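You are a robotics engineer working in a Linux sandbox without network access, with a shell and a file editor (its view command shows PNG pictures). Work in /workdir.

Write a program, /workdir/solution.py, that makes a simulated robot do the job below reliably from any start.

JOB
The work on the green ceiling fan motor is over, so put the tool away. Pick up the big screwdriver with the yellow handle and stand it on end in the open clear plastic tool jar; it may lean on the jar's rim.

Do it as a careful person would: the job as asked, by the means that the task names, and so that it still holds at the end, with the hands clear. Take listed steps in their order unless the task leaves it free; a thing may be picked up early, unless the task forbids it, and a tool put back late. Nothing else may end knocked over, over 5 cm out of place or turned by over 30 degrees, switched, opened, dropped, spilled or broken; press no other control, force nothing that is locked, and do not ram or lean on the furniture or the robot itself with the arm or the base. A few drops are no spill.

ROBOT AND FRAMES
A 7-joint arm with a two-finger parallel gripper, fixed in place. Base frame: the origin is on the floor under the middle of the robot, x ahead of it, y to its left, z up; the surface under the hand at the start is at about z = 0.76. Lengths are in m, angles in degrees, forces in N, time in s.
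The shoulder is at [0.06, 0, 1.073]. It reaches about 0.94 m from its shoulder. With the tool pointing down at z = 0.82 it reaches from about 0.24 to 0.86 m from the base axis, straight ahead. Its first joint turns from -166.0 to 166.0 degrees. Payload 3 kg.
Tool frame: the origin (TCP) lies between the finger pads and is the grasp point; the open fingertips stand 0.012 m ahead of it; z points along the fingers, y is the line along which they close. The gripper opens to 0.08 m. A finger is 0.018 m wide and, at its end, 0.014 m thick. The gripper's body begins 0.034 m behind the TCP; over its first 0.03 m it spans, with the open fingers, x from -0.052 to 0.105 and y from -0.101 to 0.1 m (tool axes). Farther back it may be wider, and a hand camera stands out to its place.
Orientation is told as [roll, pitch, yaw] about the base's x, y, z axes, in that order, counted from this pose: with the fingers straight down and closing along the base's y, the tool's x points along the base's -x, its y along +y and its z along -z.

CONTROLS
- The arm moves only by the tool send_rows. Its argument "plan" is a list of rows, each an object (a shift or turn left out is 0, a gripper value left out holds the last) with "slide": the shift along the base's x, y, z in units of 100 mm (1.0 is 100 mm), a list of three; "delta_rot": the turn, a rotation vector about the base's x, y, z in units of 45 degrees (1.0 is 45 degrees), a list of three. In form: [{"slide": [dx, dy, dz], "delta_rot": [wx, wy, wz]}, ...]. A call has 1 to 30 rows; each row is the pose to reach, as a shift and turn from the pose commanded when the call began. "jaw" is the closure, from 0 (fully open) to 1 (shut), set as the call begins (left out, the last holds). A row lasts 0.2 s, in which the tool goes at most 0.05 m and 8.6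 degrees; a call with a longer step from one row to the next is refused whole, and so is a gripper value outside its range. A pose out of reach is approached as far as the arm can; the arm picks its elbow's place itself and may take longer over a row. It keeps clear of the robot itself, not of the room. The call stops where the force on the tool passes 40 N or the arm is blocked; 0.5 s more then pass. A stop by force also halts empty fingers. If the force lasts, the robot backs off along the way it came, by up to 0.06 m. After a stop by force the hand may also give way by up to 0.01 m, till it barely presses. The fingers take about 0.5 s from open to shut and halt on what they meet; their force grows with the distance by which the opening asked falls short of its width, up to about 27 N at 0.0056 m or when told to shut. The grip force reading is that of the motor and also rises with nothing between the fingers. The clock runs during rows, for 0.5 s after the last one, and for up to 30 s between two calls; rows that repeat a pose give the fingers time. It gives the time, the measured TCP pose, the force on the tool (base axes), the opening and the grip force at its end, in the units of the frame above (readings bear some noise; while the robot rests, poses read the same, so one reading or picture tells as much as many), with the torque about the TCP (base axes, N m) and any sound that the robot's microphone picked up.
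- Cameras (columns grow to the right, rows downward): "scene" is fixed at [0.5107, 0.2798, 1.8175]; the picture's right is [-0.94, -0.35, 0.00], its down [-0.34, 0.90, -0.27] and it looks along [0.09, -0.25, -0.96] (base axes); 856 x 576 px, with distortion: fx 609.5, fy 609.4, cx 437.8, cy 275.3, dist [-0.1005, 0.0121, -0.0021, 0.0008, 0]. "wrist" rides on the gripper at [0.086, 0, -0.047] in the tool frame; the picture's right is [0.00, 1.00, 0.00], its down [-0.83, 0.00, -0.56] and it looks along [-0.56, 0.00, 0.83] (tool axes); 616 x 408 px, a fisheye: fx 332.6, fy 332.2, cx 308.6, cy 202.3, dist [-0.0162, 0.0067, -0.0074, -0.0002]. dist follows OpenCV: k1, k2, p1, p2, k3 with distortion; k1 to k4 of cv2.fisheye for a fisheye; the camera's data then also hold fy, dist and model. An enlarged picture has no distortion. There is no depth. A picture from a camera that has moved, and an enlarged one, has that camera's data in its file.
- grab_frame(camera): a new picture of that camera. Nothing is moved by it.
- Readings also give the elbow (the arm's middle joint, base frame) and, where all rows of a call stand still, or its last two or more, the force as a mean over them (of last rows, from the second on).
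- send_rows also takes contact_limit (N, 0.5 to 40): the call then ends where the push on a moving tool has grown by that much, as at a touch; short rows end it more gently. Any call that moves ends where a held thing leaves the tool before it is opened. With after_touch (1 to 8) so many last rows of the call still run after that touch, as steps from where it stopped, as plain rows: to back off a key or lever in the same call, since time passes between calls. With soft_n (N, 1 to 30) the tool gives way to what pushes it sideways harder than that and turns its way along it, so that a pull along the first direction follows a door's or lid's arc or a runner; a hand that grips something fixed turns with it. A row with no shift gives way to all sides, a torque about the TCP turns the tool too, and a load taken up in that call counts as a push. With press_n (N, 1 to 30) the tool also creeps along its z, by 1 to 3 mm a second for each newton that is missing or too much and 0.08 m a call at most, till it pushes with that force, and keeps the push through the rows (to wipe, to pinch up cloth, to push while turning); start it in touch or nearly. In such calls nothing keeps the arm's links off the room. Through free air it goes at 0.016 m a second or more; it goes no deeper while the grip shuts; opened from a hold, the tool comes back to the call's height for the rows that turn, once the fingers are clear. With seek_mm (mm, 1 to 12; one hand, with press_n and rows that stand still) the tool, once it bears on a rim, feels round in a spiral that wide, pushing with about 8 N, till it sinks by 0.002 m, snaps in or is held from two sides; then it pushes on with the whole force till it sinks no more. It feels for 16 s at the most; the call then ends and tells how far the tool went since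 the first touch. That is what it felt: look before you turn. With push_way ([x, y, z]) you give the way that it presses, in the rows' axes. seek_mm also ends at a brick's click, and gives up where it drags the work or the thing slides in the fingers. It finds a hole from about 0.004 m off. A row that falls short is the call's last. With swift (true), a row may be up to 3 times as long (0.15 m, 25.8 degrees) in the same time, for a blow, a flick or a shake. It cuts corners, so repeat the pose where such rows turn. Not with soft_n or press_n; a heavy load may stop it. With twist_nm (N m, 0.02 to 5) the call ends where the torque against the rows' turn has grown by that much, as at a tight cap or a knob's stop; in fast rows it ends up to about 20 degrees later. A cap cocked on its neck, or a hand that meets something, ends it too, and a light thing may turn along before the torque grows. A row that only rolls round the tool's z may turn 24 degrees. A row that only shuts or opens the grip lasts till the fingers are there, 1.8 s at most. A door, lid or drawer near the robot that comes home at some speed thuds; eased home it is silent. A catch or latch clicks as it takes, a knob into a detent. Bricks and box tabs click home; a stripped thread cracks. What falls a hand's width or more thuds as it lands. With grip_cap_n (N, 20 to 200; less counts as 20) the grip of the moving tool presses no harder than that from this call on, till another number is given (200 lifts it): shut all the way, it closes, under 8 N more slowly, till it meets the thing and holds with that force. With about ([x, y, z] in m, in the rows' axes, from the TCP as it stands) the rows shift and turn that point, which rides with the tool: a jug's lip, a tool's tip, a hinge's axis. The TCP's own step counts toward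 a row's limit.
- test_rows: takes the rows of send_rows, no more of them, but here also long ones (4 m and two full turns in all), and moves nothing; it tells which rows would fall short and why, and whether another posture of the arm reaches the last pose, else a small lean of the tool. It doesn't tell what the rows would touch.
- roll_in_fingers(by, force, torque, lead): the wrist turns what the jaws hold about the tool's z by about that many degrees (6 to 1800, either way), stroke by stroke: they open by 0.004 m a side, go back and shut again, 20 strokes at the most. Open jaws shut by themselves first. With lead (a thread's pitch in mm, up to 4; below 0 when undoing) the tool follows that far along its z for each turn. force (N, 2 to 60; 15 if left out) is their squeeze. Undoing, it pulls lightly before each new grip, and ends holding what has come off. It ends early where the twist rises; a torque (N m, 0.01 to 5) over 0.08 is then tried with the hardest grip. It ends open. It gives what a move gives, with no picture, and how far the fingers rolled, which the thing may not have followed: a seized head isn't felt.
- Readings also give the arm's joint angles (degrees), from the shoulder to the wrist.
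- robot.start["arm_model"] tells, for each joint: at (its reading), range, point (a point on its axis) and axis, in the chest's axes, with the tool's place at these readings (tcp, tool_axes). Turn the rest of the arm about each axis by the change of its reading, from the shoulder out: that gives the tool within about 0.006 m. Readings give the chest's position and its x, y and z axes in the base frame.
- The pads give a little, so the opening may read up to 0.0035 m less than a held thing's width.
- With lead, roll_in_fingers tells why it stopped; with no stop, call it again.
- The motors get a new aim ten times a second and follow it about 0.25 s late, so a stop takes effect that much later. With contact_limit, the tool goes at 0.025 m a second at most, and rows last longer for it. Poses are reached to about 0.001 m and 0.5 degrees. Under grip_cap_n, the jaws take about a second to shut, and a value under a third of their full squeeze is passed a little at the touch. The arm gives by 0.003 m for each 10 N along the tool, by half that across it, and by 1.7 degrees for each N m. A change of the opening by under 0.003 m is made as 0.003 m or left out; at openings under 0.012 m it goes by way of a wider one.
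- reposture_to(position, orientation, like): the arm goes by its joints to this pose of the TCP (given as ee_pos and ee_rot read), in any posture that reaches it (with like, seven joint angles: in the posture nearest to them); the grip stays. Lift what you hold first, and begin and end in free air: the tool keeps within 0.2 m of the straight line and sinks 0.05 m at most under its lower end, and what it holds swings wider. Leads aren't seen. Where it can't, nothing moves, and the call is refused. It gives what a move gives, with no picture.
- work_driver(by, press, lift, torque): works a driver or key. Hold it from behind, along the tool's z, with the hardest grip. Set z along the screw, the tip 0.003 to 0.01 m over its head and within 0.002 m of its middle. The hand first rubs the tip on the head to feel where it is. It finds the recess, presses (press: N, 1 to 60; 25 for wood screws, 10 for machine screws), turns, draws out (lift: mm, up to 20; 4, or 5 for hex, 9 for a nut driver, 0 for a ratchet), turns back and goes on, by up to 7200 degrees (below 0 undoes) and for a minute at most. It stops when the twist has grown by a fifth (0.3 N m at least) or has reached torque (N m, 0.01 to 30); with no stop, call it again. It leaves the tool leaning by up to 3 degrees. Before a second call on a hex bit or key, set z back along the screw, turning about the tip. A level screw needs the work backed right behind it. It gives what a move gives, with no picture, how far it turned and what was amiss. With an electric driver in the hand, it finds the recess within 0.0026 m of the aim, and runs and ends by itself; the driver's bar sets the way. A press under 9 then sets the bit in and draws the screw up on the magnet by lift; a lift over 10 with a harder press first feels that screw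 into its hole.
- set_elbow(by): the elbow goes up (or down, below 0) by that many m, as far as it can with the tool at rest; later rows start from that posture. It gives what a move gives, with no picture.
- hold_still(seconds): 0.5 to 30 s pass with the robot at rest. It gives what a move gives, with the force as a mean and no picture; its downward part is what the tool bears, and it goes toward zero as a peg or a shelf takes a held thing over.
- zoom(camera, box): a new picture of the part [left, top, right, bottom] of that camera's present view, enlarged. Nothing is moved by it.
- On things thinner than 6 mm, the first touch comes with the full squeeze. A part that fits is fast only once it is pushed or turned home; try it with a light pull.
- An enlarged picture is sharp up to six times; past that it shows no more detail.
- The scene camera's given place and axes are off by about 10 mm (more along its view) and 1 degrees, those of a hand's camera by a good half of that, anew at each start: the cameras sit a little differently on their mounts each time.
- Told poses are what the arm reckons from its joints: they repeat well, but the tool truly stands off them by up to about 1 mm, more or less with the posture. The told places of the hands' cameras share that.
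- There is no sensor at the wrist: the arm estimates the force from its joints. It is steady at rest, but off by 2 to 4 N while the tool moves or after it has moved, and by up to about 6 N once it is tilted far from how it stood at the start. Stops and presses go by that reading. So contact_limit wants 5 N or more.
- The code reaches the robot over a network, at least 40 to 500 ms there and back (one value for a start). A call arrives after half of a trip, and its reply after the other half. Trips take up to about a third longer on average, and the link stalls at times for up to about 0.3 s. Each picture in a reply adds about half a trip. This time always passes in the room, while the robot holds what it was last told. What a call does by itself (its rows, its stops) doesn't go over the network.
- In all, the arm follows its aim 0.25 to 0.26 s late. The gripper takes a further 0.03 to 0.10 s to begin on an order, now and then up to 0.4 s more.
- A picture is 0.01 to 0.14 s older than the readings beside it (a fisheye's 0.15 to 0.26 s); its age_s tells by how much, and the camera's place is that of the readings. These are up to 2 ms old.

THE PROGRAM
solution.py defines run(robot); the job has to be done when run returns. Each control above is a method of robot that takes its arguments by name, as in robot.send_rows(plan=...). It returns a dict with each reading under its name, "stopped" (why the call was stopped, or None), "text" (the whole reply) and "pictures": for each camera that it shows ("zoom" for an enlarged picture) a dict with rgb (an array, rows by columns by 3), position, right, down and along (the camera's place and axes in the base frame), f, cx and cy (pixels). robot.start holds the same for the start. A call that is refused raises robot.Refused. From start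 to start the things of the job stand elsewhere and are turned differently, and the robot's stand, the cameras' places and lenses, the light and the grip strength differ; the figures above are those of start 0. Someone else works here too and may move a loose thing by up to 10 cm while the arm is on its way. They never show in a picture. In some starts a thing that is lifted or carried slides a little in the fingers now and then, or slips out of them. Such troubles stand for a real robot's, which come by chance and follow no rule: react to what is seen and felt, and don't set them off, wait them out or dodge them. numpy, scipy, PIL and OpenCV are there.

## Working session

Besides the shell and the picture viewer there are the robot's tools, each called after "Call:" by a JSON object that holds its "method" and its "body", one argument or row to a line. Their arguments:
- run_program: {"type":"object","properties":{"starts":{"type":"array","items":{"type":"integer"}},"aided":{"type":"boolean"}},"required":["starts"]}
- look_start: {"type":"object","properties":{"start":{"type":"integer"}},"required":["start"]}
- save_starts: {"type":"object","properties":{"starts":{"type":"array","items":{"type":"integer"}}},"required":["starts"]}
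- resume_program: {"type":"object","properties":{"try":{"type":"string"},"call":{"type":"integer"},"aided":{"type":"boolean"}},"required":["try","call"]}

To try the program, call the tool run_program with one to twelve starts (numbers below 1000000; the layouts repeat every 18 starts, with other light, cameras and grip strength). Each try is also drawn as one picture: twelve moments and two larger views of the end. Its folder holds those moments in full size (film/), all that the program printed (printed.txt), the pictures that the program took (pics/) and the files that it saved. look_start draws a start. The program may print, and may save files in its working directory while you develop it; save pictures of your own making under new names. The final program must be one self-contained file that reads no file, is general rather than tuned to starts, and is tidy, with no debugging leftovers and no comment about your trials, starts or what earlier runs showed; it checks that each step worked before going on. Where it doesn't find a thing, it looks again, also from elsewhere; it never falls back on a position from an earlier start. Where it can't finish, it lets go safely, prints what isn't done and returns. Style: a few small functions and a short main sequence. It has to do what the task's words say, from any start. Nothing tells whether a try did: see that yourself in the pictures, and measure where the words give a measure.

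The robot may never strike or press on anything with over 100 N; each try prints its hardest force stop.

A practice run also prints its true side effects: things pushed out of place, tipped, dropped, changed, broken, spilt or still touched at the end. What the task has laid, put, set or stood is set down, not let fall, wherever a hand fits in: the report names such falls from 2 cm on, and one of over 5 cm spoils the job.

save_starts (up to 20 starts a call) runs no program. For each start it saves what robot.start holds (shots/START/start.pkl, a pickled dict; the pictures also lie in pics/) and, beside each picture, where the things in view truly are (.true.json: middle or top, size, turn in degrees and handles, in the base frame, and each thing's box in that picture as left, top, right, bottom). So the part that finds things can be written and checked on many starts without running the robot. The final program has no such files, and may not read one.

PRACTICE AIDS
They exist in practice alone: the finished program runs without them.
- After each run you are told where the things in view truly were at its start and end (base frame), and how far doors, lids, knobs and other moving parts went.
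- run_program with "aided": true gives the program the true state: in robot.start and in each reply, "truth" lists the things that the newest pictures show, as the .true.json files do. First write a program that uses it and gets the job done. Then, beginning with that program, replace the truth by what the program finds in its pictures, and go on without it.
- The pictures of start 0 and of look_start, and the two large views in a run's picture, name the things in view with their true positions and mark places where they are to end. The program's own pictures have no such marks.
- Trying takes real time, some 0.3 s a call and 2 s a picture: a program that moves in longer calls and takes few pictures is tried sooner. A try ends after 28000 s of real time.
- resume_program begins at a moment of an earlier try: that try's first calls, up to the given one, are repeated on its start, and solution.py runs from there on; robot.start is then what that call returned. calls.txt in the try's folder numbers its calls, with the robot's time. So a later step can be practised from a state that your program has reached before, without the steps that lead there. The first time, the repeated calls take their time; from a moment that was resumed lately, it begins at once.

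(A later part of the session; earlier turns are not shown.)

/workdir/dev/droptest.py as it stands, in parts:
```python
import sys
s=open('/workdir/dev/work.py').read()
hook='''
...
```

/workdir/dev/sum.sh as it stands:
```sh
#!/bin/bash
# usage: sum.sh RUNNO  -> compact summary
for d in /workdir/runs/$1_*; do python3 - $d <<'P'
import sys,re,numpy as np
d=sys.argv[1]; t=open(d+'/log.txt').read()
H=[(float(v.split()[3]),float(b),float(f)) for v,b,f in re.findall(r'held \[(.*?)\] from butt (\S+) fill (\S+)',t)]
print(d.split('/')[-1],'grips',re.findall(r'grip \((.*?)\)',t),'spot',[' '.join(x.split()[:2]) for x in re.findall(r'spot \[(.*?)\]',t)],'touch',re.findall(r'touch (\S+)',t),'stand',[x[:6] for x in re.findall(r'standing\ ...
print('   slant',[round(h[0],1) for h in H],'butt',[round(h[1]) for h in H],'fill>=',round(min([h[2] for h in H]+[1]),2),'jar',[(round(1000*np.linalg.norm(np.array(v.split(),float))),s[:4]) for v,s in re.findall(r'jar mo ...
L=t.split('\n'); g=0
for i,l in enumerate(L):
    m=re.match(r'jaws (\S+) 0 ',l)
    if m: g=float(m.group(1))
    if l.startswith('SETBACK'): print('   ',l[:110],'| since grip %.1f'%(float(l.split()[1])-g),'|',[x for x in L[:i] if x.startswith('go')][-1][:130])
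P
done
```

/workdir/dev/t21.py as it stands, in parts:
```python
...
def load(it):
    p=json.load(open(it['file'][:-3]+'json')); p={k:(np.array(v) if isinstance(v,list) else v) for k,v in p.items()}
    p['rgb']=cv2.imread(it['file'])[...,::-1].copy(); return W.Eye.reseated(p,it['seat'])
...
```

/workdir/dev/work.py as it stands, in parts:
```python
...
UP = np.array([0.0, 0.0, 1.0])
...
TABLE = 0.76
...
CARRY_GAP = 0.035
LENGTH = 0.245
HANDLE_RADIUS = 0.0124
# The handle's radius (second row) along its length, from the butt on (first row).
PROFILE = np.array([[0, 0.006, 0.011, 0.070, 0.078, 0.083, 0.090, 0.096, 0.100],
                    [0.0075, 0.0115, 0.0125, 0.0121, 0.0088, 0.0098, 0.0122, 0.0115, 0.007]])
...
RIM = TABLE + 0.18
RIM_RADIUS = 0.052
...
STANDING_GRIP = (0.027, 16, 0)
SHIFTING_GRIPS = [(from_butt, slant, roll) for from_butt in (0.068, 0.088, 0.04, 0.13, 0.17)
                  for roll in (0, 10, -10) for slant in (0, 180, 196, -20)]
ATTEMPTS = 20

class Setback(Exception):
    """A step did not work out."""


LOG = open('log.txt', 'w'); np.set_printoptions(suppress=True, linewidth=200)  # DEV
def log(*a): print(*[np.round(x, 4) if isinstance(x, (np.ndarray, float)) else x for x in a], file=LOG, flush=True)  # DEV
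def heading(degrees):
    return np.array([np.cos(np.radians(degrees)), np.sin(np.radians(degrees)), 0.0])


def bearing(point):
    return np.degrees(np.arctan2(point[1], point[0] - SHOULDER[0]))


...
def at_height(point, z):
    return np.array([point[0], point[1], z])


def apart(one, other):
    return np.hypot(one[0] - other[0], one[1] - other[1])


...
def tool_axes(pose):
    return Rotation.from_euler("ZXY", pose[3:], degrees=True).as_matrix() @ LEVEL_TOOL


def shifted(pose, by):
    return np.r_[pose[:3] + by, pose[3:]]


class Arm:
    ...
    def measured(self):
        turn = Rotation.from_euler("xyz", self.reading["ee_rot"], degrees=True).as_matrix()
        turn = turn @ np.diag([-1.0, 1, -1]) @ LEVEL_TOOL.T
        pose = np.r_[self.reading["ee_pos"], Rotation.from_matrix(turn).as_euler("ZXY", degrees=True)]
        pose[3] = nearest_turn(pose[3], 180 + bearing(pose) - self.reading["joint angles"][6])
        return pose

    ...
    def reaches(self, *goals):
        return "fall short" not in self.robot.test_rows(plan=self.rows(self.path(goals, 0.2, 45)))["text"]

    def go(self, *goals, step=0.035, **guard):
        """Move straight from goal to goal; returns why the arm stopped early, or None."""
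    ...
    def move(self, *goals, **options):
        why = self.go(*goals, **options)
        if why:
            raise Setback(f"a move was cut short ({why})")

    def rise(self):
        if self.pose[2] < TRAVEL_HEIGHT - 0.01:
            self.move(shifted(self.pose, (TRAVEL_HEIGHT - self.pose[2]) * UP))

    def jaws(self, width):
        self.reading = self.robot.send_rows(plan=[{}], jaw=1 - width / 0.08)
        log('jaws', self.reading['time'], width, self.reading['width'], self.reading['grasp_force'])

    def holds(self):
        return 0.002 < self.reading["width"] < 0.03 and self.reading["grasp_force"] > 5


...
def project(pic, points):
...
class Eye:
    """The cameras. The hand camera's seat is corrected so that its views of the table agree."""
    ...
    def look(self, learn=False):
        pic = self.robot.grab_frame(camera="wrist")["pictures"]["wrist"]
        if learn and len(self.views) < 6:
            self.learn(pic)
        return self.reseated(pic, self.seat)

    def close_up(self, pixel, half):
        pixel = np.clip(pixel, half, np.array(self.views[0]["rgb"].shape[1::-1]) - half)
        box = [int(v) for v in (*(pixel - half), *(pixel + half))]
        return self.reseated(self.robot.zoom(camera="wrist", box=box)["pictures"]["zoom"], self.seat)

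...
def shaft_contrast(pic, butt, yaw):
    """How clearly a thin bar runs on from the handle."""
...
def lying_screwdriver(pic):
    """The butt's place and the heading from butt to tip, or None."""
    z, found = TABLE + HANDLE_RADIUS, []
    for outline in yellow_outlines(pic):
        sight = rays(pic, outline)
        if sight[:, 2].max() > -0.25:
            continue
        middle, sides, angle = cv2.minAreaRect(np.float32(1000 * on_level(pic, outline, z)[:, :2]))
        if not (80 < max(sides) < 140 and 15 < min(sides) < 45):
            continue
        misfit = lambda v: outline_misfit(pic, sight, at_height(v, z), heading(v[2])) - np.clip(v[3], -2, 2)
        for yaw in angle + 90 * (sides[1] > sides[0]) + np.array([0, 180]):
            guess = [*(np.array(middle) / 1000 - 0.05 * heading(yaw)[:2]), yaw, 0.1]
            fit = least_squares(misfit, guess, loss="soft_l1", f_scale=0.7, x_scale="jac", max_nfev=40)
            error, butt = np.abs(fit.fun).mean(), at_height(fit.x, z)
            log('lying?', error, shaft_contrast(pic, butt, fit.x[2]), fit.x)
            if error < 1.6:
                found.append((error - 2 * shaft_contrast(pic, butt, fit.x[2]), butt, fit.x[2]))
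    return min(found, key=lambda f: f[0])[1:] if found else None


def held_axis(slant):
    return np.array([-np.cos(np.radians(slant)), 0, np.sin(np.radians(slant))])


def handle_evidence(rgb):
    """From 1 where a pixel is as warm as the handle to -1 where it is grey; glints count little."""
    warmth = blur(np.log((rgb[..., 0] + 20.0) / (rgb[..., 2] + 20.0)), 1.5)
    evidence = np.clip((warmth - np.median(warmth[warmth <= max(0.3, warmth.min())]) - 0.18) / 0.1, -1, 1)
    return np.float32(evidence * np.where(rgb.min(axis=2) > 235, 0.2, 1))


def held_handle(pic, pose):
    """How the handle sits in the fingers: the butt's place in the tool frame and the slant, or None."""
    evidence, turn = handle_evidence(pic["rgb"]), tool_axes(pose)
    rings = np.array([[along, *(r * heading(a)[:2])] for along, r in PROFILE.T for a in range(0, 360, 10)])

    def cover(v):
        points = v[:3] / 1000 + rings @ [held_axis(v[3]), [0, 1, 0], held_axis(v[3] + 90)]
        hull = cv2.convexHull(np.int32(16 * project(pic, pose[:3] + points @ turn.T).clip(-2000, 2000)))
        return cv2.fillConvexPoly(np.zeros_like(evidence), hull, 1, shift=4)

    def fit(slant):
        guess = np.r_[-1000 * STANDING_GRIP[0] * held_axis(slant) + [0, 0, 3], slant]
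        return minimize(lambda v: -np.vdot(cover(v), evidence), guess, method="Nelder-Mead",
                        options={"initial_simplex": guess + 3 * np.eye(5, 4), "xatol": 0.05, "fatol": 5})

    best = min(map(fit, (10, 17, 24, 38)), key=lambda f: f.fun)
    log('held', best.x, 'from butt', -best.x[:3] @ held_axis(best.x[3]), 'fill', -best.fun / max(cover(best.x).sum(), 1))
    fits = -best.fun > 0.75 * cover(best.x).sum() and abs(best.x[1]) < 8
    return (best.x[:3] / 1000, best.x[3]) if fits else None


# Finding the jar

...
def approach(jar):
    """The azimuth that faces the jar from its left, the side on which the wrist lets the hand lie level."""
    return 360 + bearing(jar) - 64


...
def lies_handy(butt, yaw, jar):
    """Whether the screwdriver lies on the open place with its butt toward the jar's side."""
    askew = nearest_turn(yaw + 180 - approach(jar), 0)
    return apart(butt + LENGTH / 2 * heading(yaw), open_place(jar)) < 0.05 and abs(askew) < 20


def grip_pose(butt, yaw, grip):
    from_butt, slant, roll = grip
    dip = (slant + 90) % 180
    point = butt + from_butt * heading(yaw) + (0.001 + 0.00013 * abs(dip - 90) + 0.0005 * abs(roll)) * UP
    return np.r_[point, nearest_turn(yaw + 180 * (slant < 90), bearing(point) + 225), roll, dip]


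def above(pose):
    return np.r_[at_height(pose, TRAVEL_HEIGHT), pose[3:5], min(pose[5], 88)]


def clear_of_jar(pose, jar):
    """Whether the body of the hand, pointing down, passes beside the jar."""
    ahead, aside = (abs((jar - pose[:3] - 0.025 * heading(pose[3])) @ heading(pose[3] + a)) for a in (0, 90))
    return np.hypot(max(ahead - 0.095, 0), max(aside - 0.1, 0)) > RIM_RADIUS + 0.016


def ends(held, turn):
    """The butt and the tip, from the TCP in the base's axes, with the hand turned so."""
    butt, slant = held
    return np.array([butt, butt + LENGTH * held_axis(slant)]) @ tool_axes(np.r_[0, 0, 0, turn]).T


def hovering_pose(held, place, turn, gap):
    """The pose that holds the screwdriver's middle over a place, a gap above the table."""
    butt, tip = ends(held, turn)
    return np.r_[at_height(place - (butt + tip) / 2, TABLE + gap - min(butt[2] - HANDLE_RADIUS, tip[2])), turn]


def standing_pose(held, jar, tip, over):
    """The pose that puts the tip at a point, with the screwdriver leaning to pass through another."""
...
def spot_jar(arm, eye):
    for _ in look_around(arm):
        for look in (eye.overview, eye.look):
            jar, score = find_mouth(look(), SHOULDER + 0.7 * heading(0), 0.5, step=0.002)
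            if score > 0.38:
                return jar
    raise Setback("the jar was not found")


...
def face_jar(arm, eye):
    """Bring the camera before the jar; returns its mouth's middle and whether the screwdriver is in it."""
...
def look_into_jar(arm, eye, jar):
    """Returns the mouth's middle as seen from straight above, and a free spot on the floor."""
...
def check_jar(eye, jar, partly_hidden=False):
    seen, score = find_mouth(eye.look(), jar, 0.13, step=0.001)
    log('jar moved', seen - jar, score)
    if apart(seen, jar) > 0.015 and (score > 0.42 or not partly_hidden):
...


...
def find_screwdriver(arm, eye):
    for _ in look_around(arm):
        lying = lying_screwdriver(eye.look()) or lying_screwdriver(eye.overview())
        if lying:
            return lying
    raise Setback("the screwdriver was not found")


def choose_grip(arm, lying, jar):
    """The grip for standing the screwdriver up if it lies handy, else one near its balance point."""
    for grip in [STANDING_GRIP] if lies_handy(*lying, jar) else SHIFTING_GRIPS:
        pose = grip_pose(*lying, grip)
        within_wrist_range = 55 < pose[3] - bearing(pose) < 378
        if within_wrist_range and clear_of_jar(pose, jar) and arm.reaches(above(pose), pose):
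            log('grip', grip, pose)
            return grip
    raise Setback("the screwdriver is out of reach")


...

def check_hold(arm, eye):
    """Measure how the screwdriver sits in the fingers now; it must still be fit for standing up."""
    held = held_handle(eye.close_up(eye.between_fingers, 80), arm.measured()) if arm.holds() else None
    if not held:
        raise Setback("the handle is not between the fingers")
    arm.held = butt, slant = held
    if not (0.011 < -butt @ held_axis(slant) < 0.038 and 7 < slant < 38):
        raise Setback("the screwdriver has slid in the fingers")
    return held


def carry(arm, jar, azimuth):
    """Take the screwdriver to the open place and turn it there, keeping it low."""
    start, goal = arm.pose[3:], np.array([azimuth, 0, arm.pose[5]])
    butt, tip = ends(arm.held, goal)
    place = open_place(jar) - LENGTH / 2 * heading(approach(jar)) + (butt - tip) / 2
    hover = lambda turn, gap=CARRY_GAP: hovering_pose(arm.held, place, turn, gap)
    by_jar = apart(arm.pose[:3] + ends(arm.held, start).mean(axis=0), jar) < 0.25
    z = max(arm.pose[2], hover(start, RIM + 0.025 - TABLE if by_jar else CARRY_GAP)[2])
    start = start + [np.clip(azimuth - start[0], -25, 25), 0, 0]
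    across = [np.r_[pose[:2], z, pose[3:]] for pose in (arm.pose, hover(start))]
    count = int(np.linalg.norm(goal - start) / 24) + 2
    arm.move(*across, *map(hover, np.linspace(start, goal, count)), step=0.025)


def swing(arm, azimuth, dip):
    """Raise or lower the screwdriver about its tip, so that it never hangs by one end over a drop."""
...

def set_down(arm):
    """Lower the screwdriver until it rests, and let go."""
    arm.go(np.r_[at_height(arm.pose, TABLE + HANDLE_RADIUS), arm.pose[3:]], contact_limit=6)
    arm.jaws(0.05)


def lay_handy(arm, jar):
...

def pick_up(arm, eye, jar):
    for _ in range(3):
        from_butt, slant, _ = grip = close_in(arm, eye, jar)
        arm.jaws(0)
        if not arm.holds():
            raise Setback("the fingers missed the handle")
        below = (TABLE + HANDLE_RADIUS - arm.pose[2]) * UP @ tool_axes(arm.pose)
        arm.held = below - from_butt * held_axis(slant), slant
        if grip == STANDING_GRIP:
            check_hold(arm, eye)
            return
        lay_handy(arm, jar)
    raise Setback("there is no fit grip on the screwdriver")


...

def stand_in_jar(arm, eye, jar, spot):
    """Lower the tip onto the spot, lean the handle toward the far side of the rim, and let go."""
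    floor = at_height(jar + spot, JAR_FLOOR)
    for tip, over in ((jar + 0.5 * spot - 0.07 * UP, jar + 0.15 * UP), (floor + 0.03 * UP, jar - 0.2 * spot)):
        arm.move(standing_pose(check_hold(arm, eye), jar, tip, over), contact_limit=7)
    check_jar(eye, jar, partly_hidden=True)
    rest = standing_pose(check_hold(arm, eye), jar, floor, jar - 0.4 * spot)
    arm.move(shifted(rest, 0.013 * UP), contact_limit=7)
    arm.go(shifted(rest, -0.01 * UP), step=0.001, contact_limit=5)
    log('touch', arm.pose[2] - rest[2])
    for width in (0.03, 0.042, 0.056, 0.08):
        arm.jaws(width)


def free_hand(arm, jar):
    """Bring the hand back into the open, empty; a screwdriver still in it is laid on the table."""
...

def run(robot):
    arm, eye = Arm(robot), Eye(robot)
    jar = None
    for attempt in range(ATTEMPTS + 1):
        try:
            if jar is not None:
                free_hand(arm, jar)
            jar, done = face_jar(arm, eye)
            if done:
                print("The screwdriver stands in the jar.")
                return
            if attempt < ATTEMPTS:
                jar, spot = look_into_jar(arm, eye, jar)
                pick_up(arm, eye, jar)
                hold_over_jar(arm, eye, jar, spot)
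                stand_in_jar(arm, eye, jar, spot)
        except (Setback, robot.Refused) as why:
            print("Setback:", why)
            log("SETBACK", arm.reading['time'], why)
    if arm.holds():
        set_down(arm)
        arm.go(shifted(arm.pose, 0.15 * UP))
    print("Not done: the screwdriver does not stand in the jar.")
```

```bash
cd /workdir && cp dev/work.py dev/work_v2.py && python3 - <<'P'
s=open('dev/work.py').read()
def rep(a,b):
    global s
    assert s.count(a)==1,(s.count(a),a)
    s=s.replace(a,b)
def between(a,b,new):
    global s
    i=s.index(a); j=s.index(b,i); s=s[:i]+new+s[j:]
rep('HANDLE_RADIUS = 0.0124\n','HANDLE_RADIUS = 0.0124\nSHAFT_RADIUS = 0.0035\n')
rep('ATTEMPTS = 20','ATTEMPTS = 30')
rep('''    """A step did not work out."""

''','''    """A step did not work out."""


class Impasse(Setback):
    """A setback that trying again is unlikely to mend."""

''')
rep('raise Setback("the jar was not found")','raise Impasse("the jar was not found")')
rep('raise Setback("the screwdriver was not found")','raise Impasse("the screwdriver was not found")')
rep('''            if error < 1.6:
                found.append((error - 2 * shaft_contrast(pic, butt, fit.x[2]), butt, fit.x[2]))
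''','''            doubt = error - 2 * shaft_contrast(pic, butt, fit.x[2])
            if doubt < 1.6 and error < 2.5:
                found.append((doubt, butt, fit.x[2]))
''')
between('def held_handle(','# Finding the jar','''def held_handle(pic, pose, last_slant):
    """How the handle sits in the fingers: the butt's place in the tool frame and the slant, or None.

    Seen end on, the outline says little of the slant; the last known one then prevails.
    """
    evidence, turn = handle_evidence(pic["rgb"]), tool_axes(pose)
    rings = np.array([[along, *(r * heading(a)[:2])] for along, r in PROFILE.T for a in range(0, 360, 10)])

    def cover(v):
        points = v[:3] / 1000 + rings @ [held_axis(v[3]), [0, 1, 0], held_axis(v[3] + 90)]
        hull = cv2.convexHull(np.int32(16 * project(pic, pose[:3] + points @ turn.T).clip(-2000, 2000)))
        return cv2.fillConvexPoly(np.zeros_like(evidence), hull, 1, shift=4)

    def cost(v):
        return -np.vdot(cover(v), evidence) / (1 + ((v[3] - last_slant) / 100) ** 2)

    def fit(slant):
        guess = np.r_[-1000 * STANDING_GRIP[0] * held_axis(slant) + [0, 0, 3], slant]
        return minimize(cost, guess, method="Nelder-Mead",
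                        options={"initial_simplex": guess + 3 * np.eye(5, 4), "xatol": 0.05, "fatol": 5})

    best = min(map(fit, (10, 17, 24, 38)), key=lambda f: f.fun)
    log('held', best.x, 'from butt', -best.x[:3] @ held_axis(best.x[3]), 'fill', -best.fun / max(cover(best.x).sum(), 1))
    fits = -best.fun > 0.75 * cover(best.x).sum() and abs(best.x[1]) < 8
    return (best.x[:3] / 1000, best.x[3]) if fits else None


''')
rep('''def hovering_pose(held''','''def passes_jar(held, pose, jar):
    points = pose[:3] + np.linspace(*ends(held, pose[3:]), 12)
    return clear_of_jar(pose, jar) and min(apart(point, jar) for point in points) > RIM_RADIUS + 0.025


def hovering_pose(held''')
between('def choose_grip(','def check_hold(','''def choose_grip(arm, lying, jar, tried):
    """The grip for standing the screwdriver up if it lies handy, else one at a place not tried yet."""
    tries = lambda grip: sum(apart(grip_pose(*lying, grip), place) < 0.012 for place in tried)
    shifting = sorted((grip for grip in SHIFTING_GRIPS if tries(grip) < 2), key=tries)
    for grip in [STANDING_GRIP] if lies_handy(*lying, jar) else shifting:
        pose = grip_pose(*lying, grip)
        within_wrist_range = 55 < pose[3] - bearing(pose) < 378
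        if within_wrist_range and clear_of_jar(pose, jar) and arm.reaches(above(pose), pose):
            log('grip', grip, pose)
            return grip
    raise Impasse("the screwdriver is out of reach")


def home_in(arm, eye, aim, grip, jar):
    """Go toward a grip pose in two stages, correcting it from new pictures; None if they disagree."""
    guard = {"contact_limit": 12} if apart(aim, jar) < 0.22 else {}
    for high, slack in ((True, 0.025), (False, 0.01)):
        arm.move(above(aim) if high else shifted(aim, 0.08 * UP), **guard)
        lying = lying_screwdriver(eye.look(learn=high))
        if not lying:
            return None
        before, aim = aim, grip_pose(*lying, grip)
        if apart(aim, before) > slack or abs(aim[3] - before[3]) > 8:
            return None
    return aim


def grasp(arm, aim, grip):
    """Lower the fingers beside the screwdriver, as far as they go, and shut them; whether they have it alone."""
    from_butt, slant, _ = grip
    width = 2 * (HANDLE_RADIUS if from_butt < PROFILE[0, -1] else SHAFT_RADIUS)
    arm.jaws(width + 0.02)
    arm.move(shifted(aim, 0.05 * UP))
    if arm.go(aim, step=0.005, contact_limit=8):
        arm.move(shifted(arm.pose, 0.001 * UP))
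    if arm.pose[2] > aim[2] + 0.013:
        return False
    arm.jaws(0)
    below = (TABLE + HANDLE_RADIUS - arm.pose[2]) * UP @ tool_axes(arm.pose)
    arm.held = below - from_butt * held_axis(slant), slant
    if arm.holds() and -0.006 < arm.reading["width"] - width < 0.002:
        return True
    arm.jaws(max(width, arm.reading["width"]) + 0.01)
    return False


''')
rep('''    held = held_handle(eye.close_up(eye.between_fingers, 80), arm.measured()) if arm.holds() else None
''','''    held = arm.holds() and held_handle(eye.close_up(eye.between_fingers, 80), arm.measured(), arm.held[1])
''')
rep('7 < slant < 38','7 < slant < 32')
between('    by_jar = apart(arm.pose[:3]','    across = [','''    start = start + [np.clip(azimuth - start[0], -25, 25), 0, 0]
    free = all(passes_jar(arm.held, pose, jar) for pose in np.linspace(arm.pose, hover(start), 12)[1:])
    z = max(arm.pose[2], hover(arm.pose[3:], CARRY_GAP if free else RIM + 0.025 - TABLE)[2])
''')
between('def pick_up(','def stand_in_jar(','''def pick_up(arm, eye, jar, tried):
    """End with the standing grip; the places at which it reaches for the screwdriver are added to tried."""
    for _ in range(8):
        lying = find_screwdriver(arm, eye)
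        grip = choose_grip(arm, lying, jar, tried)
        tried.append(grip_pose(*lying, grip))
        aim = home_in(arm, eye, tried[-1], grip, jar)
        if aim is not None and grasp(arm, aim, grip):
            if grip == STANDING_GRIP:
                check_hold(arm, eye)
                return
            lay_handy(arm, jar)
            tried.clear()
        arm.rise()
        arm.jaws(0.08)
    raise Setback("there is no fit grip on the screwdriver")


def hold_over_jar(arm, eye, jar, spot):
    swing(arm, approach(jar), arm.held[1])
    entry = jar + 0.025 * UP + 0.3 * spot
    over = standing_pose(check_hold(arm, eye), jar, entry, entry + UP)
    back = at_height(arm.pose - over, 0)
    arm.move(shifted(arm.pose, 0.03 * UP), shifted(over, 0.18 * back / np.linalg.norm(back)))
    check_jar(eye, jar)
    arm.move(standing_pose(check_hold(arm, eye), jar, entry, entry + UP), step=0.025)


''')
rep('''    set_down(arm)
    arm.rise()
    arm.jaws(0.08)


def pick_up''','''    set_down(arm)


def pick_up''')
between('def run(robot)','    if arm.holds():\n        set_down','''def run(robot):
    arm, eye = Arm(robot), Eye(robot)
    jar, tried, impasses = None, [], 0
    for attempt in range(ATTEMPTS + 1):
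        try:
            if jar is not None:
                free_hand(arm, jar)
            jar, done = face_jar(arm, eye)
            if done:
                print("The screwdriver stands in the jar.")
                return
            if attempt < ATTEMPTS:
                jar, spot = look_into_jar(arm, eye, jar)
                pick_up(arm, eye, jar, tried)
                hold_over_jar(arm, eye, jar, spot)
                stand_in_jar(arm, eye, jar, spot)
        except (Setback, robot.Refused) as why:
            print("Setback:", why)
            log("SETBACK", arm.reading['time'], why)
            impasses += isinstance(why, Impasse)
            if impasses == 3:
                break
''')
open('dev/work.py','w').write(s)
P
cp dev/work.py solution.py; cat > dev/t24.py <<'P'
from t21 import *
from multiprocessing import Pool
def f(it):
    h=W.held_handle(load(it),it['pose'],16); return (it['run'],it['first'],it['fit'][3],None if h is None else round(h[1],1))
sel=[i for i in S if i['run'] in('020_start139','020_start142','019_start128','012_start100','018_start128','018_start124','018_start127')]
with Pool(2) as p: R=p.map(f,sel)
for r in sorted(set(x[0] for x in R)): print(r,[(round(x[2],1),x[3]) for x in R if x[0]==r])
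P
cd dev; python3 t24.py | sed 's/np.float64//g'; cd ..; grep -n "time\|" runs/020_start139/calls.txt | awk 'NR>225 && NR<250' | cut -c1-140; cat dev/droptest.py
```

```text
012_start100 [((14.2), (14.1)), ((15.3), (15.1)), ((15.1), (15.1)), ((14.7), (14.8)), ((14.0), (14.1)), ((14.6), (14.7))]
018_start124 [((15.7), (15.7)), ((15.6), (15.6)), ((19.0), (19.0)), ((18.8), (18.8)), ((18.8), (18.7)), ((18.8), (18.7)), ((18.8), (18.6))]
018_start127 [((16.1), (16.0)), ((15.9), (15.8)), ((16.0), (16.0)), ((15.9), (15.6)), ((15.7), (15.7)), ((15.7), (15.8)), ((15.9), (15.9)), ((15.9), (15.9)), ((15.8), (15.8)), ((15.8), (15.8)), ((16.0), (15.9)), ((16.0), (15.9)), ((16.1), (16.2)), ((18.2), (18.2)), ((18.4), (18.3)), ((18.1), (18.0)), ((18.3), (18.1)), ((18.4), (18.4))]
018_start128 [((15.6), (15.2)), ((14.9), (15.1)), ((15.0), (15.0)), ((13.8), (14.6)), ((15.3), (15.5)), ((27.2), (19.1)), ((15.6), (15.6)), ((15.7), (15.4)), ((15.2), (15.2)), ((26.6), (18.6)), ((30.0), (18.8))]
019_start128 [((15.1), (15.3)), ((15.8), (15.6)), ((15.6), (15.7)), ((12.2), (15.3)), ((14.8), (15.2)), ((15.1), (15.0)), ((15.4), (15.3))]
020_start139 [((35.5), (12.9)), ((34.9), (20.7)), ((34.2), (20.0)), ((34.6), (16.8)), ((34.8), (15.7)), ((34.5), (13.2)), ((35.4), (17.9)), ((34.3), (13.2)), ((32.8), (16.5)), ((35.9), (18.3)), ((36.0), (18.0)), ((35.8), (14.1)), ((35.6), (13.1)), ((35.8), (13.1))]
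020_start142 [((15.4), (18.2)), ((14.4), (14.7)), ((24.8), (16.5)), ((11.1), (14.3)), ((12.1), (14.3)), ((15.2), (15.0))]
226:226 348.7 s grab_frame
227:227 348.9 s grab_frame
228:228 349.4 s test_rows
229:229 355.0 s send_rows
230:230 357.4 s send_rows
231:231 357.6 s grab_frame
232:232 359.7 s send_rows
233:233 359.8 s grab_frame
234:234 361.1 s send_rows
235:235 362.4 s send_rows
236:236 365.1 s send_rows
237:237 365.9 s send_rows
238:238 368.1 s send_rows
239:239 369.2 s send_rows
240:240 374.8 s send_rows
241:241 377.2 s send_rows
242:242 377.4 s grab_frame
243:243 380.1 s send_rows
244:244 380.2 s grab_frame
245:245 382.0 s send_rows
246:246 384.6 s send_rows
247:247 384.8 s grab_frame
248:248 385.1 s zoom
249:249 388.6 s send_rows
import sys
s=open('/workdir/dev/work.py').read()
hook='''
_hold=hold_over_jar; _n=[0]
def hold_over_jar(arm, eye, jar, spot):
    _n[0]+=1
    if _n[0]>1: return _hold(arm, eye, jar, spot)
    azimuth = facing(jar, 0, 0, 0)[3]
    carry(arm, jar, azimuth, arm.pose[5]); carry(arm, jar, azimuth, arm.held[1])
    entry = jar + 0.025 * UP + 0.3 * spot
    over = standing_pose(check_hold(arm, eye), jar, entry, entry + UP)
    D=%s; d=D[int(arm.robot.start["pictures"]["scene"]["rgb"].sum())%%len(D)]
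    arm.move(shifted(over, -0.28 * heading(azimuth)), shifted(over, -d * heading(azimuth)))
    print("TEST DROP at",d)
    arm.jaws(0.03); arm.jaws(0)
    raise Setback("test drop")
''' % sys.argv[1]
open('/workdir/solution.py','w').write(s.replace("ATTEMPTS = 20","ATTEMPTS = 4")+hook)
```

```bash
cd /workdir && sed -i 's|(v\[3\] - last_slant) / 100)|(v[3] - last_slant) / 60)|' dev/work.py && cp dev/work.py solution.py && sed -n 214,226p runs/020_start139/calls.txt; grep -n " 1[12][0-9]\.[0-9] s" runs/020_start133/calls.txt | tr '\n' ';' | cut -c1-900;  grep " 4[12][0-9]\.[0-9] s" runs/018_start128/calls.txt | tr '\n' ';'
```

```text
214 331.1 s zoom
215 333.8 s send_rows
216 335.0 s send_rows
217 337.1 s send_rows
218 337.2 s grab_frame
219 340.0 s send_rows
220 340.1 s grab_frame
221 341.9 s send_rows
222 344.6 s send_rows
223 344.7 s grab_frame
224 345.0 s zoom
225 348.6 s send_rows
226 348.7 s grab_frame
64:64 110.9 s send_rows;65:65 112.9 s send_rows;66:66 115.2 s send_rows;67:67 115.4 s grab_frame;68:68 118.7 s send_rows;69:69 118.8 s grab_frame;70:70 120.9 s send_rows;71:71 123.6 s send_rows;72:72 123.8 s grab_frame;73:73 124.2 s zoom;74:74 128.1 s send_rows;75:75 128.2 s grab_frame;76:76 128.5 s grab_frame;77:77 129.0 s test_rows;78:78 129.2 s test_rows;79:79 129.4 s test_rows;80:80 129.6 s test_rows;
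207 411.6 s send_rows;208 412.1 s grab_frame;209 415.3 s send_rows;210 415.8 s grab_frame;211 418.1 s send_rows;212 421.1 s send_rows;213 421.6 s grab_frame;214 422.3 s zoom;215 426.4 s send_rows;216 426.8 s grab_frame;217 427.4 s grab_frame;218 428.9 s send_rows;
```

Call:
{"method": "resume_program", "body": {
  "try": "020_start139",
  "call": 217
}}

```text
start 139: the program crashed; ended at 337 s after 0 calls; force stops 0; side effects: none; picture: runs/021_start139/film.png
truly, at the start (base frame, m): yellow screwdriver middle [0.629, 0.231, 0.772], turned -64.0 degrees; plastic jar middle [0.815, 0.017, 0.85], turned -90.0 degrees
truly, at the end (base frame, m): yellow screwdriver middle [0.742, 0.167, 0.773], turned 94.0 degrees; plastic jar middle [0.816, 0.016, 0.85], turned -90.0 degrees
truly, parts that move: blue pliers handle turns from 0 (shut) to 32 (open) degrees: 0 at the start, 0 to 0 on the way, 0 at the end; green motor shaft turns from 0 (shut) to 360 (open) degrees: -0 at the start, -0 to -0 on the way, -0 at the end; red pliers handle turns from 0 (shut) to 32 (open) degrees: -0 at the start, -0 to -0 on the way, -0 at the end
Traceback (most recent call last):
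  File "solution.py", line 700, in run
    arm, eye = Arm(robot), Eye(robot)
                           ~~~^^^^^^^
  File "solution.py", line 230, in __init__
    self.views = [robot.start["pictures"]["wrist"]]
                  ~~~~~~~~~~~~~~~~~~~~~~~^^^^^^^^^
KeyError: 'wrist'
```

Call:
{"method": "resume_program", "body": {
  "try": "020_start133",
  "call": 66
}}

```text
start 133: the program crashed; ended at 115 s after 0 calls; force stops 0; side effects: none; picture: runs/022_start133/film.png
truly, at the start (base frame, m): yellow screwdriver middle [0.643, 0.348, 0.772], turned -43.0 degrees; plastic jar middle [0.865, 0.017, 0.85], turned -90.0 degrees
truly, at the end (base frame, m): yellow screwdriver middle [0.787, 0.228, 0.772], turned 157.0 degrees; plastic jar middle [0.865, 0.017, 0.85], turned -90.0 degrees
truly, parts that move: blue pliers handle turns from 0 (shut) to 32 (open) degrees: 0 at the start, 0 to 0 on the way, 0 at the end; green motor shaft turns from 0 (shut) to 360 (open) degrees: -0 at the start, -0 to -0 on the way, -0 at the end; red pliers handle turns from 0 (shut) to 32 (open) degrees: -0 at the start, -0 to -0 on the way, -0 at the end
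Traceback (most recent call last):
  File "solution.py", line 700, in run
    arm, eye = Arm(robot), Eye(robot)
                           ~~~^^^^^^^
  File "solution.py", line 230, in __init__
    self.views = [robot.start["pictures"]["wrist"]]
                  ~~~~~~~~~~~~~~~~~~~~~~~^^^^^^^^^
KeyError: 'wrist'
```

Call:
{"method": "resume_program", "body": {
  "try": "018_start128",
  "call": 207
}}

```text
start 128: the program crashed; ended at 412 s after 0 calls; force stops 0; side effects: none; picture: runs/023_start128/film.png
truly, at the start (base frame, m): yellow screwdriver middle [0.622, 0.338, 0.772], turned -81.0 degrees; plastic jar middle [0.815, 0.117, 0.85], turned -90.0 degrees
truly, at the end (base frame, m): yellow screwdriver middle [0.674, 0.279, 0.772], turned 98.0 degrees; plastic jar middle [0.815, 0.117, 0.85], turned -90.0 degrees
truly, parts that move: blue pliers handle turns from 0 (shut) to 32 (open) degrees: 0 at the start, 0 to 0 on the way, 0 at the end; red pliers handle turns from 0 (shut) to 32 (open) degrees: -0 at the start, -0 to -0 on the way, -0 at the end; green motor shaft turns from 0 (shut) to 360 (open) degrees: -0 at the start, -0 to -0 on the way, -0 at the end; second middle drawer unit drawer slides from 0 (shut) to 455 (open) mm: 0 at the start, 0 to 0 on the way, 0 at the end; third middle drawer unit drawer slides from 0 (shut) to 455 (open) mm: 0 at the start, 0 to 0 on the way, 0 at the end
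Traceback (most recent call last):
  File "solution.py", line 700, in run
    arm, eye = Arm(robot), Eye(robot)
                           ~~~^^^^^^^
  File "solution.py", line 230, in __init__
    self.views = [robot.start["pictures"]["wrist"]]
                  ~~~~~~~~~~~~~~~~~~~~~~~^^^^^^^^^
KeyError: 'wrist'
```

Call:
{"method": "resume_program", "body": {
  "try": "020_start139",
  "call": 220
}}

```text
start 139: the program ran to its end; ended at 529 s after 99 calls; force stops 0; side effects: none; picture: runs/024_start139/film.png
truly, at the start (base frame, m): yellow screwdriver middle [0.629, 0.231, 0.772], turned -64.0 degrees; plastic jar middle [0.815, 0.017, 0.85], turned -90.0 degrees
truly, at the end (base frame, m): yellow screwdriver middle [0.825, 0.011, 0.875], turned 74.0 degrees; plastic jar middle [0.816, 0.016, 0.85], turned -90.0 degrees; small screwdriver middle [0.792, 0.198, 0.765], turned 64.0 degrees; cover screw middle [0.892, 0.258, 0.801], turned -90.0 degrees; green screwdriver middle [0.825, 0.019, 0.814], turned 103.0 degrees; brown wire middle [0.885, 0.366, 0.828]; big spanner middle [0.796, 0.096, 0.766], turned -177.0 degrees; yellow wire middle [0.893, 0.367, 0.828]; centre punch middle [0.81, 0.014, 0.802], turned 104.0 degrees; small spanner middle [0.831, 0.135, 0.762], turned 138.0 degrees; cover screw middle [0.821, 0.387, 0.801], turned -90.0 degrees; ring spanner middle [0.884, 0.141, 0.767], turned -62.0 degrees; green motor shaft middle [0.893, 0.342, 0.794], turned to -0.0 degrees (shut 0.0, open 360.0); green wire middle [0.929, 0.376, 0.831]; blue pliers middle [0.671, 0.022, 0.766], turned -159.0 degrees; hex screw middle [0.897, 0.232, 0.764], turned 145.0 degrees
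truly, parts that move: green motor shaft turns from 0 (shut) to 360 (open) degrees: -0 at the start, -0 to -0 on the way, -0 at the end; blue pliers handle turns from 0 (shut) to 32 (open) degrees: 0 at the start, 0 to 0 on the way, 0 at the end; red pliers handle turns from 0 (shut) to 32 (open) degrees: -0 at the start, -0 to -0 on the way, -0 at the end
Setback: a move was cut short (stopped in row 4: the held thing left the tool; the commanded pose is now the measured one)
The screwdriver stands in the jar.
```

```bash
cd /workdir && wc -l solution.py dev/work_v1.py
```

```text
  724 solution.py
  678 dev/work_v1.py
 1402 total
```

```bash
cd /workdir && grep -v "^mouth\|^seat" runs/024_start139/log.txt | cut -c1-175 | sed -n 5,62p; dev/sum.sh 024 | cut -c1-250
```

```text
spot [0.021  0.0315 0.    ]
go 353.7 [  0.4976   0.2758   1.18   298.2026   0.      85.    ] [ 0.0001  0.0001  0.0003  0.1974  0.     -0.2   ] w 0.0802 F [-0.1, 0.0, -0.4] q [-42.3, -23.5, 65.5, 111.0, 1
lying? 0.9386 0.5723083 [ 0.7544  0.0459 95.2135 -0.6721]
lying? 1.3113 0.032274723 [  0.7455   0.1454 274.9676  -0.8367]
grip (0.13, 180, 0) [ 0.7426  0.1753  0.7734 95.2135  0.     90.    ]
go 364.6 [  0.6813   0.2004   1.0525 145.9608   0.      87.25  ] [ 0.0002  0.0001  0.0003  0.0443  0.0999 -0.15  ] w 0.0802 F [-2.5, 0.2, 0.0] q [-107.1, -49.6, 100.9, 90.0, 5
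go 368.6 [ 0.7426  0.1753  1.01   95.2135  0.     88.    ] [ 0.0005 -0.      0.0002  0.097   0.2998 -0.    ] w 0.0802 F [-1.5, -1.4, 0.5] q [-118.9, -60.2, 102.9, 79.5, 60.0, 
lying? 0.6857 0.6049881 [ 0.7513  0.04   93.1439  0.014 ]
lying? 1.0565 0.19513321 [  0.7461   0.1402 272.8008  -0.0395]
go 376.4 [ 0.7442  0.1698  0.8534 93.1439  0.     90.    ] [-0.0001  0.0003  0.0001  0.3571  0.2    -0.3   ] w 0.0802 F [-2.6, -2.8, 0.2] q [-119.7, -70.6, 111.4, 84.3, 67.7, 
lying? 1.1999 0.7787335 [ 0.7504  0.0354 92.9335  0.4752]
lying? 1.2802 0.11822724 [  0.7454   0.1334 272.951    0.5763]
jaws 378.1 0.027 0.0266 0.0
go 379.1 [ 0.7437  0.1653  0.8234 92.9335  0.     90.    ] [ 0.0005 -0.0002  0.      0.0663 -0.1    -0.1   ] w 0.0266 F [-2.3, -1.8, -0.8] q [-120.5, -72.8, 113.2, 84.4, 69.4,
go 382.0 [ 0.7437  0.1653  0.7734 92.9335  0.     90.    ] [ 0.0007  0.      0.0084  0.0663 -0.1    -0.1   ] w 0.0266 F [-1.9, -1.1, 1.9] q [-121.9, -76.0, 115.9, 82.8, 71.6, 
go 383.0 [ 0.7444  0.1653  0.7828 92.9998 -0.1    89.9   ] [-0.001   0.0003  0.0002  0.      0.      0.    ] w 0.0266 F [-1.1, -2.3, 0.4] q [-121.8, -75.9, 115.8, 83.1, 71.6, 
jaws 384.1 0 0.0046 40.5
go 385.5 [  0.554    0.2847   0.818  118.2026   0.      89.9   ] [  0.162   -0.1014   0.0001 -21.4026   0.1      0.1   ] w 0.0 F [-1.8, -2.4, -0.8] q [-115.2, -71.2, 113.3, 90
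SETBACK 385.5 a move was cut short (stopped in row 4: the held thing left the tool; the commanded pose is now the measured one)
jaws 386.7 0.05 0.0502 0.0
go 388.8 [ 0.716   0.1833  1.01   96.8     0.1    90.    ] [-0.0002 -0.0006 -0.0003  0.      0.      0.    ] w 0.0502 F [-2.0, -2.8, 0.1] q [-111.9, -58.8, 100.6, 87.0, 58.0, 
jaws 389.8 0.08 0.0802 0.1
go 395.4 [  0.5522   0.2527   1.1375 247.8519   0.025   67.5   ] [ 0.0004  0.0002  0.     -0.1754  0.1598 -0.0001] w 0.0802 F [-0.7, -2.5, 0.2] q [-86.3, -28.6, 103.8, 93.4, 1
go 397.8 [  0.4976   0.2758   1.18   298.2026   0.      60.    ] [ 0.0001  0.     -0.0002  0.1473 -0.0865 -0.1   ] w 0.0802 F [-1.9, -2.2, 0.0] q [-33.8, -16.8, 68.9, 111.1, -
go 400.7 [  0.7227   0.2009   1.12   297.8183   0.      40.    ] [ 0.     -0.001   0.     -0.0653  0.1288  0.0998] w 0.0802 F [-1.8, -3.3, 0.6] q [-103.7, -41.7, 114.2, 88.7, 
standing? 0.0028000001
go 403.5 [  0.7725   0.0989   1.04   297.4435   0.      40.    ] [ 0.0001 -0.0003  0.0001  0.1565  0.     -0.    ] w 0.0802 F [-2.1, -3.7, -0.4] q [-116.2, -46.5, 118.6, 93.3,
go 406.1 [  0.7933   0.0589   1.04   297.4435   0.      40.    ] [ 0.0002  0.0002  0.0004  0.1565  0.     -0.    ] w 0.0802 F [-2.5, -1.1, 0.4] q [-121.5, -47.7, 119.5, 91.3, 
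spot [0.0185 0.033  0.    ]
go 411.1 [  0.5023   0.2682   1.18   297.2108   0.      85.    ] [ 0.0003  0.0002 -0.0001 -0.0108  0.      0.    ] w 0.0802 F [-1.4, -3.8, -0.1] q [-76.6, 18.8, 118.2, 110.6, 
lying? 0.9524 0.5496671 [ 0.7564  0.0499 93.9447 -0.5449]
lying? 1.2881 0.05471289 [  0.7498   0.1491 273.6843  -0.8607]
grip (0.17, 0, 0) [  0.7447   0.2195   0.7734 273.9447   0.      90.    ]
go 424.6 [  0.7447   0.2195   1.01   273.9447   0.      88.    ] [ 0.0001 -0.0006 -0.0007  0.2516 -0.0999 -0.1   ] w 0.0802 F [-0.2, -1.4, -0.7] q [-125.0, -47.7, 124.8, 76.4,
jaws 425.6 0.08 0.0802 0.1
go 428.9 [  0.5171   0.1466   1.26   317.7787   0.      60.    ] [-0.0001 -0.0001  0.0004  0.0213 -0.     -0.3   ] w 0.0802 F [-1.2, -0.1, -0.9] q [-35.3, -37.5, 47.2, 120.9, 
lying? 0.9235 0.51505494 [ 0.755   0.0432 93.2864 -0.2463]
lying? 1.1883 0.035989285 [  0.7494   0.1434 273.2762  -0.5541]
grip (0.13, 180, 0) [ 0.7475  0.173   0.7734 93.2864  0.     90.    ]
go 439.6 [  0.6751   0.1647   1.0886 163.8411   0.      79.2   ] [ 0.0005 -0.0002  0.      0.0776  0.0982 -0.    ] w 0.0802 F [-2.2, -0.6, 1.0] q [-114.8, -49.2, 100.2, 81.8, 
go 444.7 [ 0.7475  0.173   1.01   93.2864  0.     88.    ] [-0.     -0.0004 -0.0003  0.2213  0.1999 -0.2   ] w 0.0802 F [-1.6, -1.5, -0.4] q [-119.1, -64.3, 98.8, 78.3, 65.1, 
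lying? 0.6449 0.58346605 [ 0.7544  0.0439 92.3071 -0.0525]
lying? 1.1066 0.17475891 [  0.7504   0.144  272.2392  -0.17  ]
go 452.2 [ 0.7492  0.1738  0.8534 92.3071  0.     90.    ] [-0.0001 -0.0005 -0.0002  0.1933  0.1    -0.2   ] w 0.0802 F [-2.3, -0.6, 1.3] q [-119.3, -74.5, 107.7, 82.3, 71.9, 
lying? 1.151 0.74566793 [ 0.7533  0.04   92.273   0.2237]
lying? 1.1955 0.1296463 [  0.7494   0.138  272.2526   0.2548]
jaws 453.7 0.027 0.027 0.1
go 454.7 [ 0.7482  0.1699  0.8234 92.273   0.     90.    ] [ 0.0002 -0.0004 -0.0004  0.2274  0.1    -0.2   ] w 0.027 F [-1.0, -2.3, -1.3] q [-120.0, -76.5, 109.6, 82.3, 73.5, 
go 457.7 [ 0.7482  0.1699  0.7734 92.273   0.     90.    ] [ 0.001  -0.0009  0.0086  0.2274  0.1    -0.2   ] w 0.027 F [0.9, -1.5, 1.2] q [-121.5, -79.6, 112.3, 80.8, 75.5, 70
go 458.7 [ 0.7492  0.169   0.783  92.5003  0.1    89.8   ] [-0.0002  0.     -0.0001  0.      0.      0.    ] w 0.027 F [1.0, -1.6, -0.9] q [-121.5, -79.4, 112.2, 80.8, 75.4, 7
jaws 459.7 0 0.0049 39.8
go 463.2 [  0.5588   0.2761   0.8185 117.2108   0.      89.8   ] [-0.0003  0.0001 -0.0006 -0.0105  0.2     0.1   ] w 0.0049 F [-1.8, -1.8, 0.7] q [-84.9, -66.5, 108.6, 116.5, 
go 464.4 [  0.5588   0.2761   0.786  117.2108   0.      90.    ] [-0.0001  0.0009 -0.0005  0.0895 -0.2     0.1   ] w 0.0049 F [-0.4, -1.9, -0.1] q [-86.5, -68.6, 112.2, 115.5,
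go 465.6 [  0.5588   0.2761   0.7724 117.2108   0.      90.    ] [-0.0002  0.0003  0.0071  0.0895 -0.1     0.2   ] w 0.0046 F [-3.2, -1.8, 1.6] q [-86.9, -69.0, 112.8, 115.3, 
jaws 466.9 0.05 0.0498 0.1
go 469.1 [  0.5586   0.2764   1.01   117.3003  -0.1     90.2   ] [-0.0007 -0.0006  0.0004  0.      0.      0.    ] w 0.0498 F [-1.2, -1.3, -0.4] q [-76.5, -56.6, 87.7, 114.2, 
jaws 470.1 0.08 0.0794 0.1
lying? 0.9795 0.87023616 [  0.6148   0.1665 115.038   -0.5959]
024_start139 grips ['0.13, 180, 0', '0.17, 0, 0', '0.13, 180, 0', '0.027, 16, 0'] spot ['0.021 0.0315', '0.0185 0.033'] touch ['0.0001'] stand ['0.003', '0.0028', '0.0133']
   slant [14.1, 13.7, 13.6, 13.5, 12.6, 12.8] butt [24, 26, 26, 26, 26, 26] fill>= 0.98 jar [(1, '0.69'), (3, '0.20')]
    SETBACK 385.5 a move was cut short (stopped in row 4: the held thing left the tool; the commanded pose is now  | since grip 1.4 | go 385.5 [  0.554    0.2847   0.818  118.2026   0.      89.9   ] [  0.162   -0.1014   0.0001 -21.4026   0.1      0.1
```

Call:
{"method": "resume_program", "body": {
  "try": "020_start133",
  "call": 69
}}

```text
start 133: the program ran to its end; ended at 483 s after 223 calls; force stops 0; side effects: small screwdriver was pushed out of place; picture: runs/025_start133/film.png
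truly, at the start (base frame, m): yellow screwdriver middle [0.643, 0.348, 0.772], turned -43.0 degrees; plastic jar middle [0.865, 0.017, 0.85], turned -90.0 degrees
truly, at the end (base frame, m): yellow screwdriver middle [0.873, 0.013, 0.875], turned 76.0 degrees; plastic jar middle [0.865, 0.017, 0.85], turned -90.0 degrees; small screwdriver middle [0.831, 0.179, 0.765], turned 27.0 degrees; cover screw middle [0.942, 0.258, 0.801], turned -90.0 degrees; green screwdriver middle [0.875, 0.019, 0.814], turned 103.0 degrees; brown wire middle [0.935, 0.366, 0.828]; yellow wire middle [0.943, 0.367, 0.828]; big spanner middle [0.846, 0.096, 0.766], turned -178.0 degrees; centre punch middle [0.86, 0.015, 0.802], turned 104.0 degrees; small spanner middle [0.883, 0.134, 0.762], turned 137.0 degrees; cover screw middle [0.871, 0.387, 0.801], turned -90.0 degrees; ring spanner middle [0.942, 0.143, 0.767], turned -66.0 degrees; green motor shaft middle [0.943, 0.342, 0.794], turned to -0.0 degrees (shut 0.0, open 360.0); green wire middle [0.979, 0.375, 0.831]; hex screw middle [0.947, 0.232, 0.764], turned 145.0 degrees; green fan motor middle [0.943, 0.342, 0.79], turned -90.0 degrees
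truly, parts that move: green motor shaft turns from 0 (shut) to 360 (open) degrees: -0 at the start, -0 to -0 on the way, -0 at the end; blue pliers handle turns from 0 (shut) to 32 (open) degrees: 0 at the start, 0 to 0 on the way, 0 at the end; red pliers handle turns from 0 (shut) to 32 (open) degrees: -0 at the start, -0 to -0 on the way, -0 at the end
Setback: a move was cut short (out of reach)
Setback: a move was cut short (stopped in row 5: the held thing left the tool; the commanded pose is now the measured one)
Setback: a move was cut short (stopped in row 11: the held thing left the tool; the commanded pose is now the measured one)
Setback: a move was cut short (stopped in row 5: the held thing left the tool; the commanded pose is now the measured one)
Setback: a move was cut short (stopped in row 13: the held thing left the tool; the commanded pose is now the measured one)
Setback: a move was cut short (stopped in row 5: the held thing left the tool; the commanded pose is now the measured one)
The screwdriver stands in the jar.
```

Call:
{"method": "resume_program", "body": {
  "try": "018_start128",
  "call": 210
}}

```text
start 128: the program ran to its end; ended at 654 s after 125 calls; force stops 0; side effects: none; picture: runs/026_start128/film.png
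truly, at the start (base frame, m): yellow screwdriver middle [0.622, 0.338, 0.772], turned -81.0 degrees; plastic jar middle [0.815, 0.117, 0.85], turned -90.0 degrees
truly, at the end (base frame, m): yellow screwdriver middle [0.82, 0.112, 0.875], turned 70.0 degrees; plastic jar middle [0.815, 0.117, 0.85], turned -90.0 degrees; green screwdriver middle [0.825, 0.119, 0.814], turned 103.0 degrees; small screwdriver middle [0.792, 0.298, 0.765], turned 64.0 degrees; centre punch middle [0.81, 0.115, 0.802], turned 104.0 degrees; big spanner middle [0.796, 0.197, 0.766], turned -177.0 degrees; blue pliers middle [0.671, 0.122, 0.766], turned -159.0 degrees; small spanner middle [0.831, 0.235, 0.762], turned 138.0 degrees; cover screw middle [0.892, 0.358, 0.801], turned -90.0 degrees; blue pliers handle middle [0.686, 0.11, 0.766], turned to -0.0 degrees (shut 0.0, open 32.0); old bearing middle [0.782, 0.125, 0.769], turned -90.0 degrees; wire connector middle [0.785, 0.095, 0.772], turned -90.0 degrees; red pliers middle [0.66, 0.07, 0.77], turned -179.0 degrees; ring spanner middle [0.884, 0.241, 0.767], turned -62.0 degrees; brown wire middle [0.885, 0.466, 0.828]; yellow wire middle [0.893, 0.467, 0.828]
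truly, parts that move: blue pliers handle turns from 0 (shut) to 32 (open) degrees: -0 at the start, -0 to -0 on the way, -0 at the end; red pliers handle turns from 0 (shut) to 32 (open) degrees: -0 at the start, -0 to -0 on the way, -0 at the end
Setback: a move was cut short (stopped in row 8: the held thing left the tool; the commanded pose is now the measured one)
Setback: a move was cut short (stopped in row 7: the held thing left the tool; the commanded pose is now the measured one)
The screwdriver stands in the jar.
```

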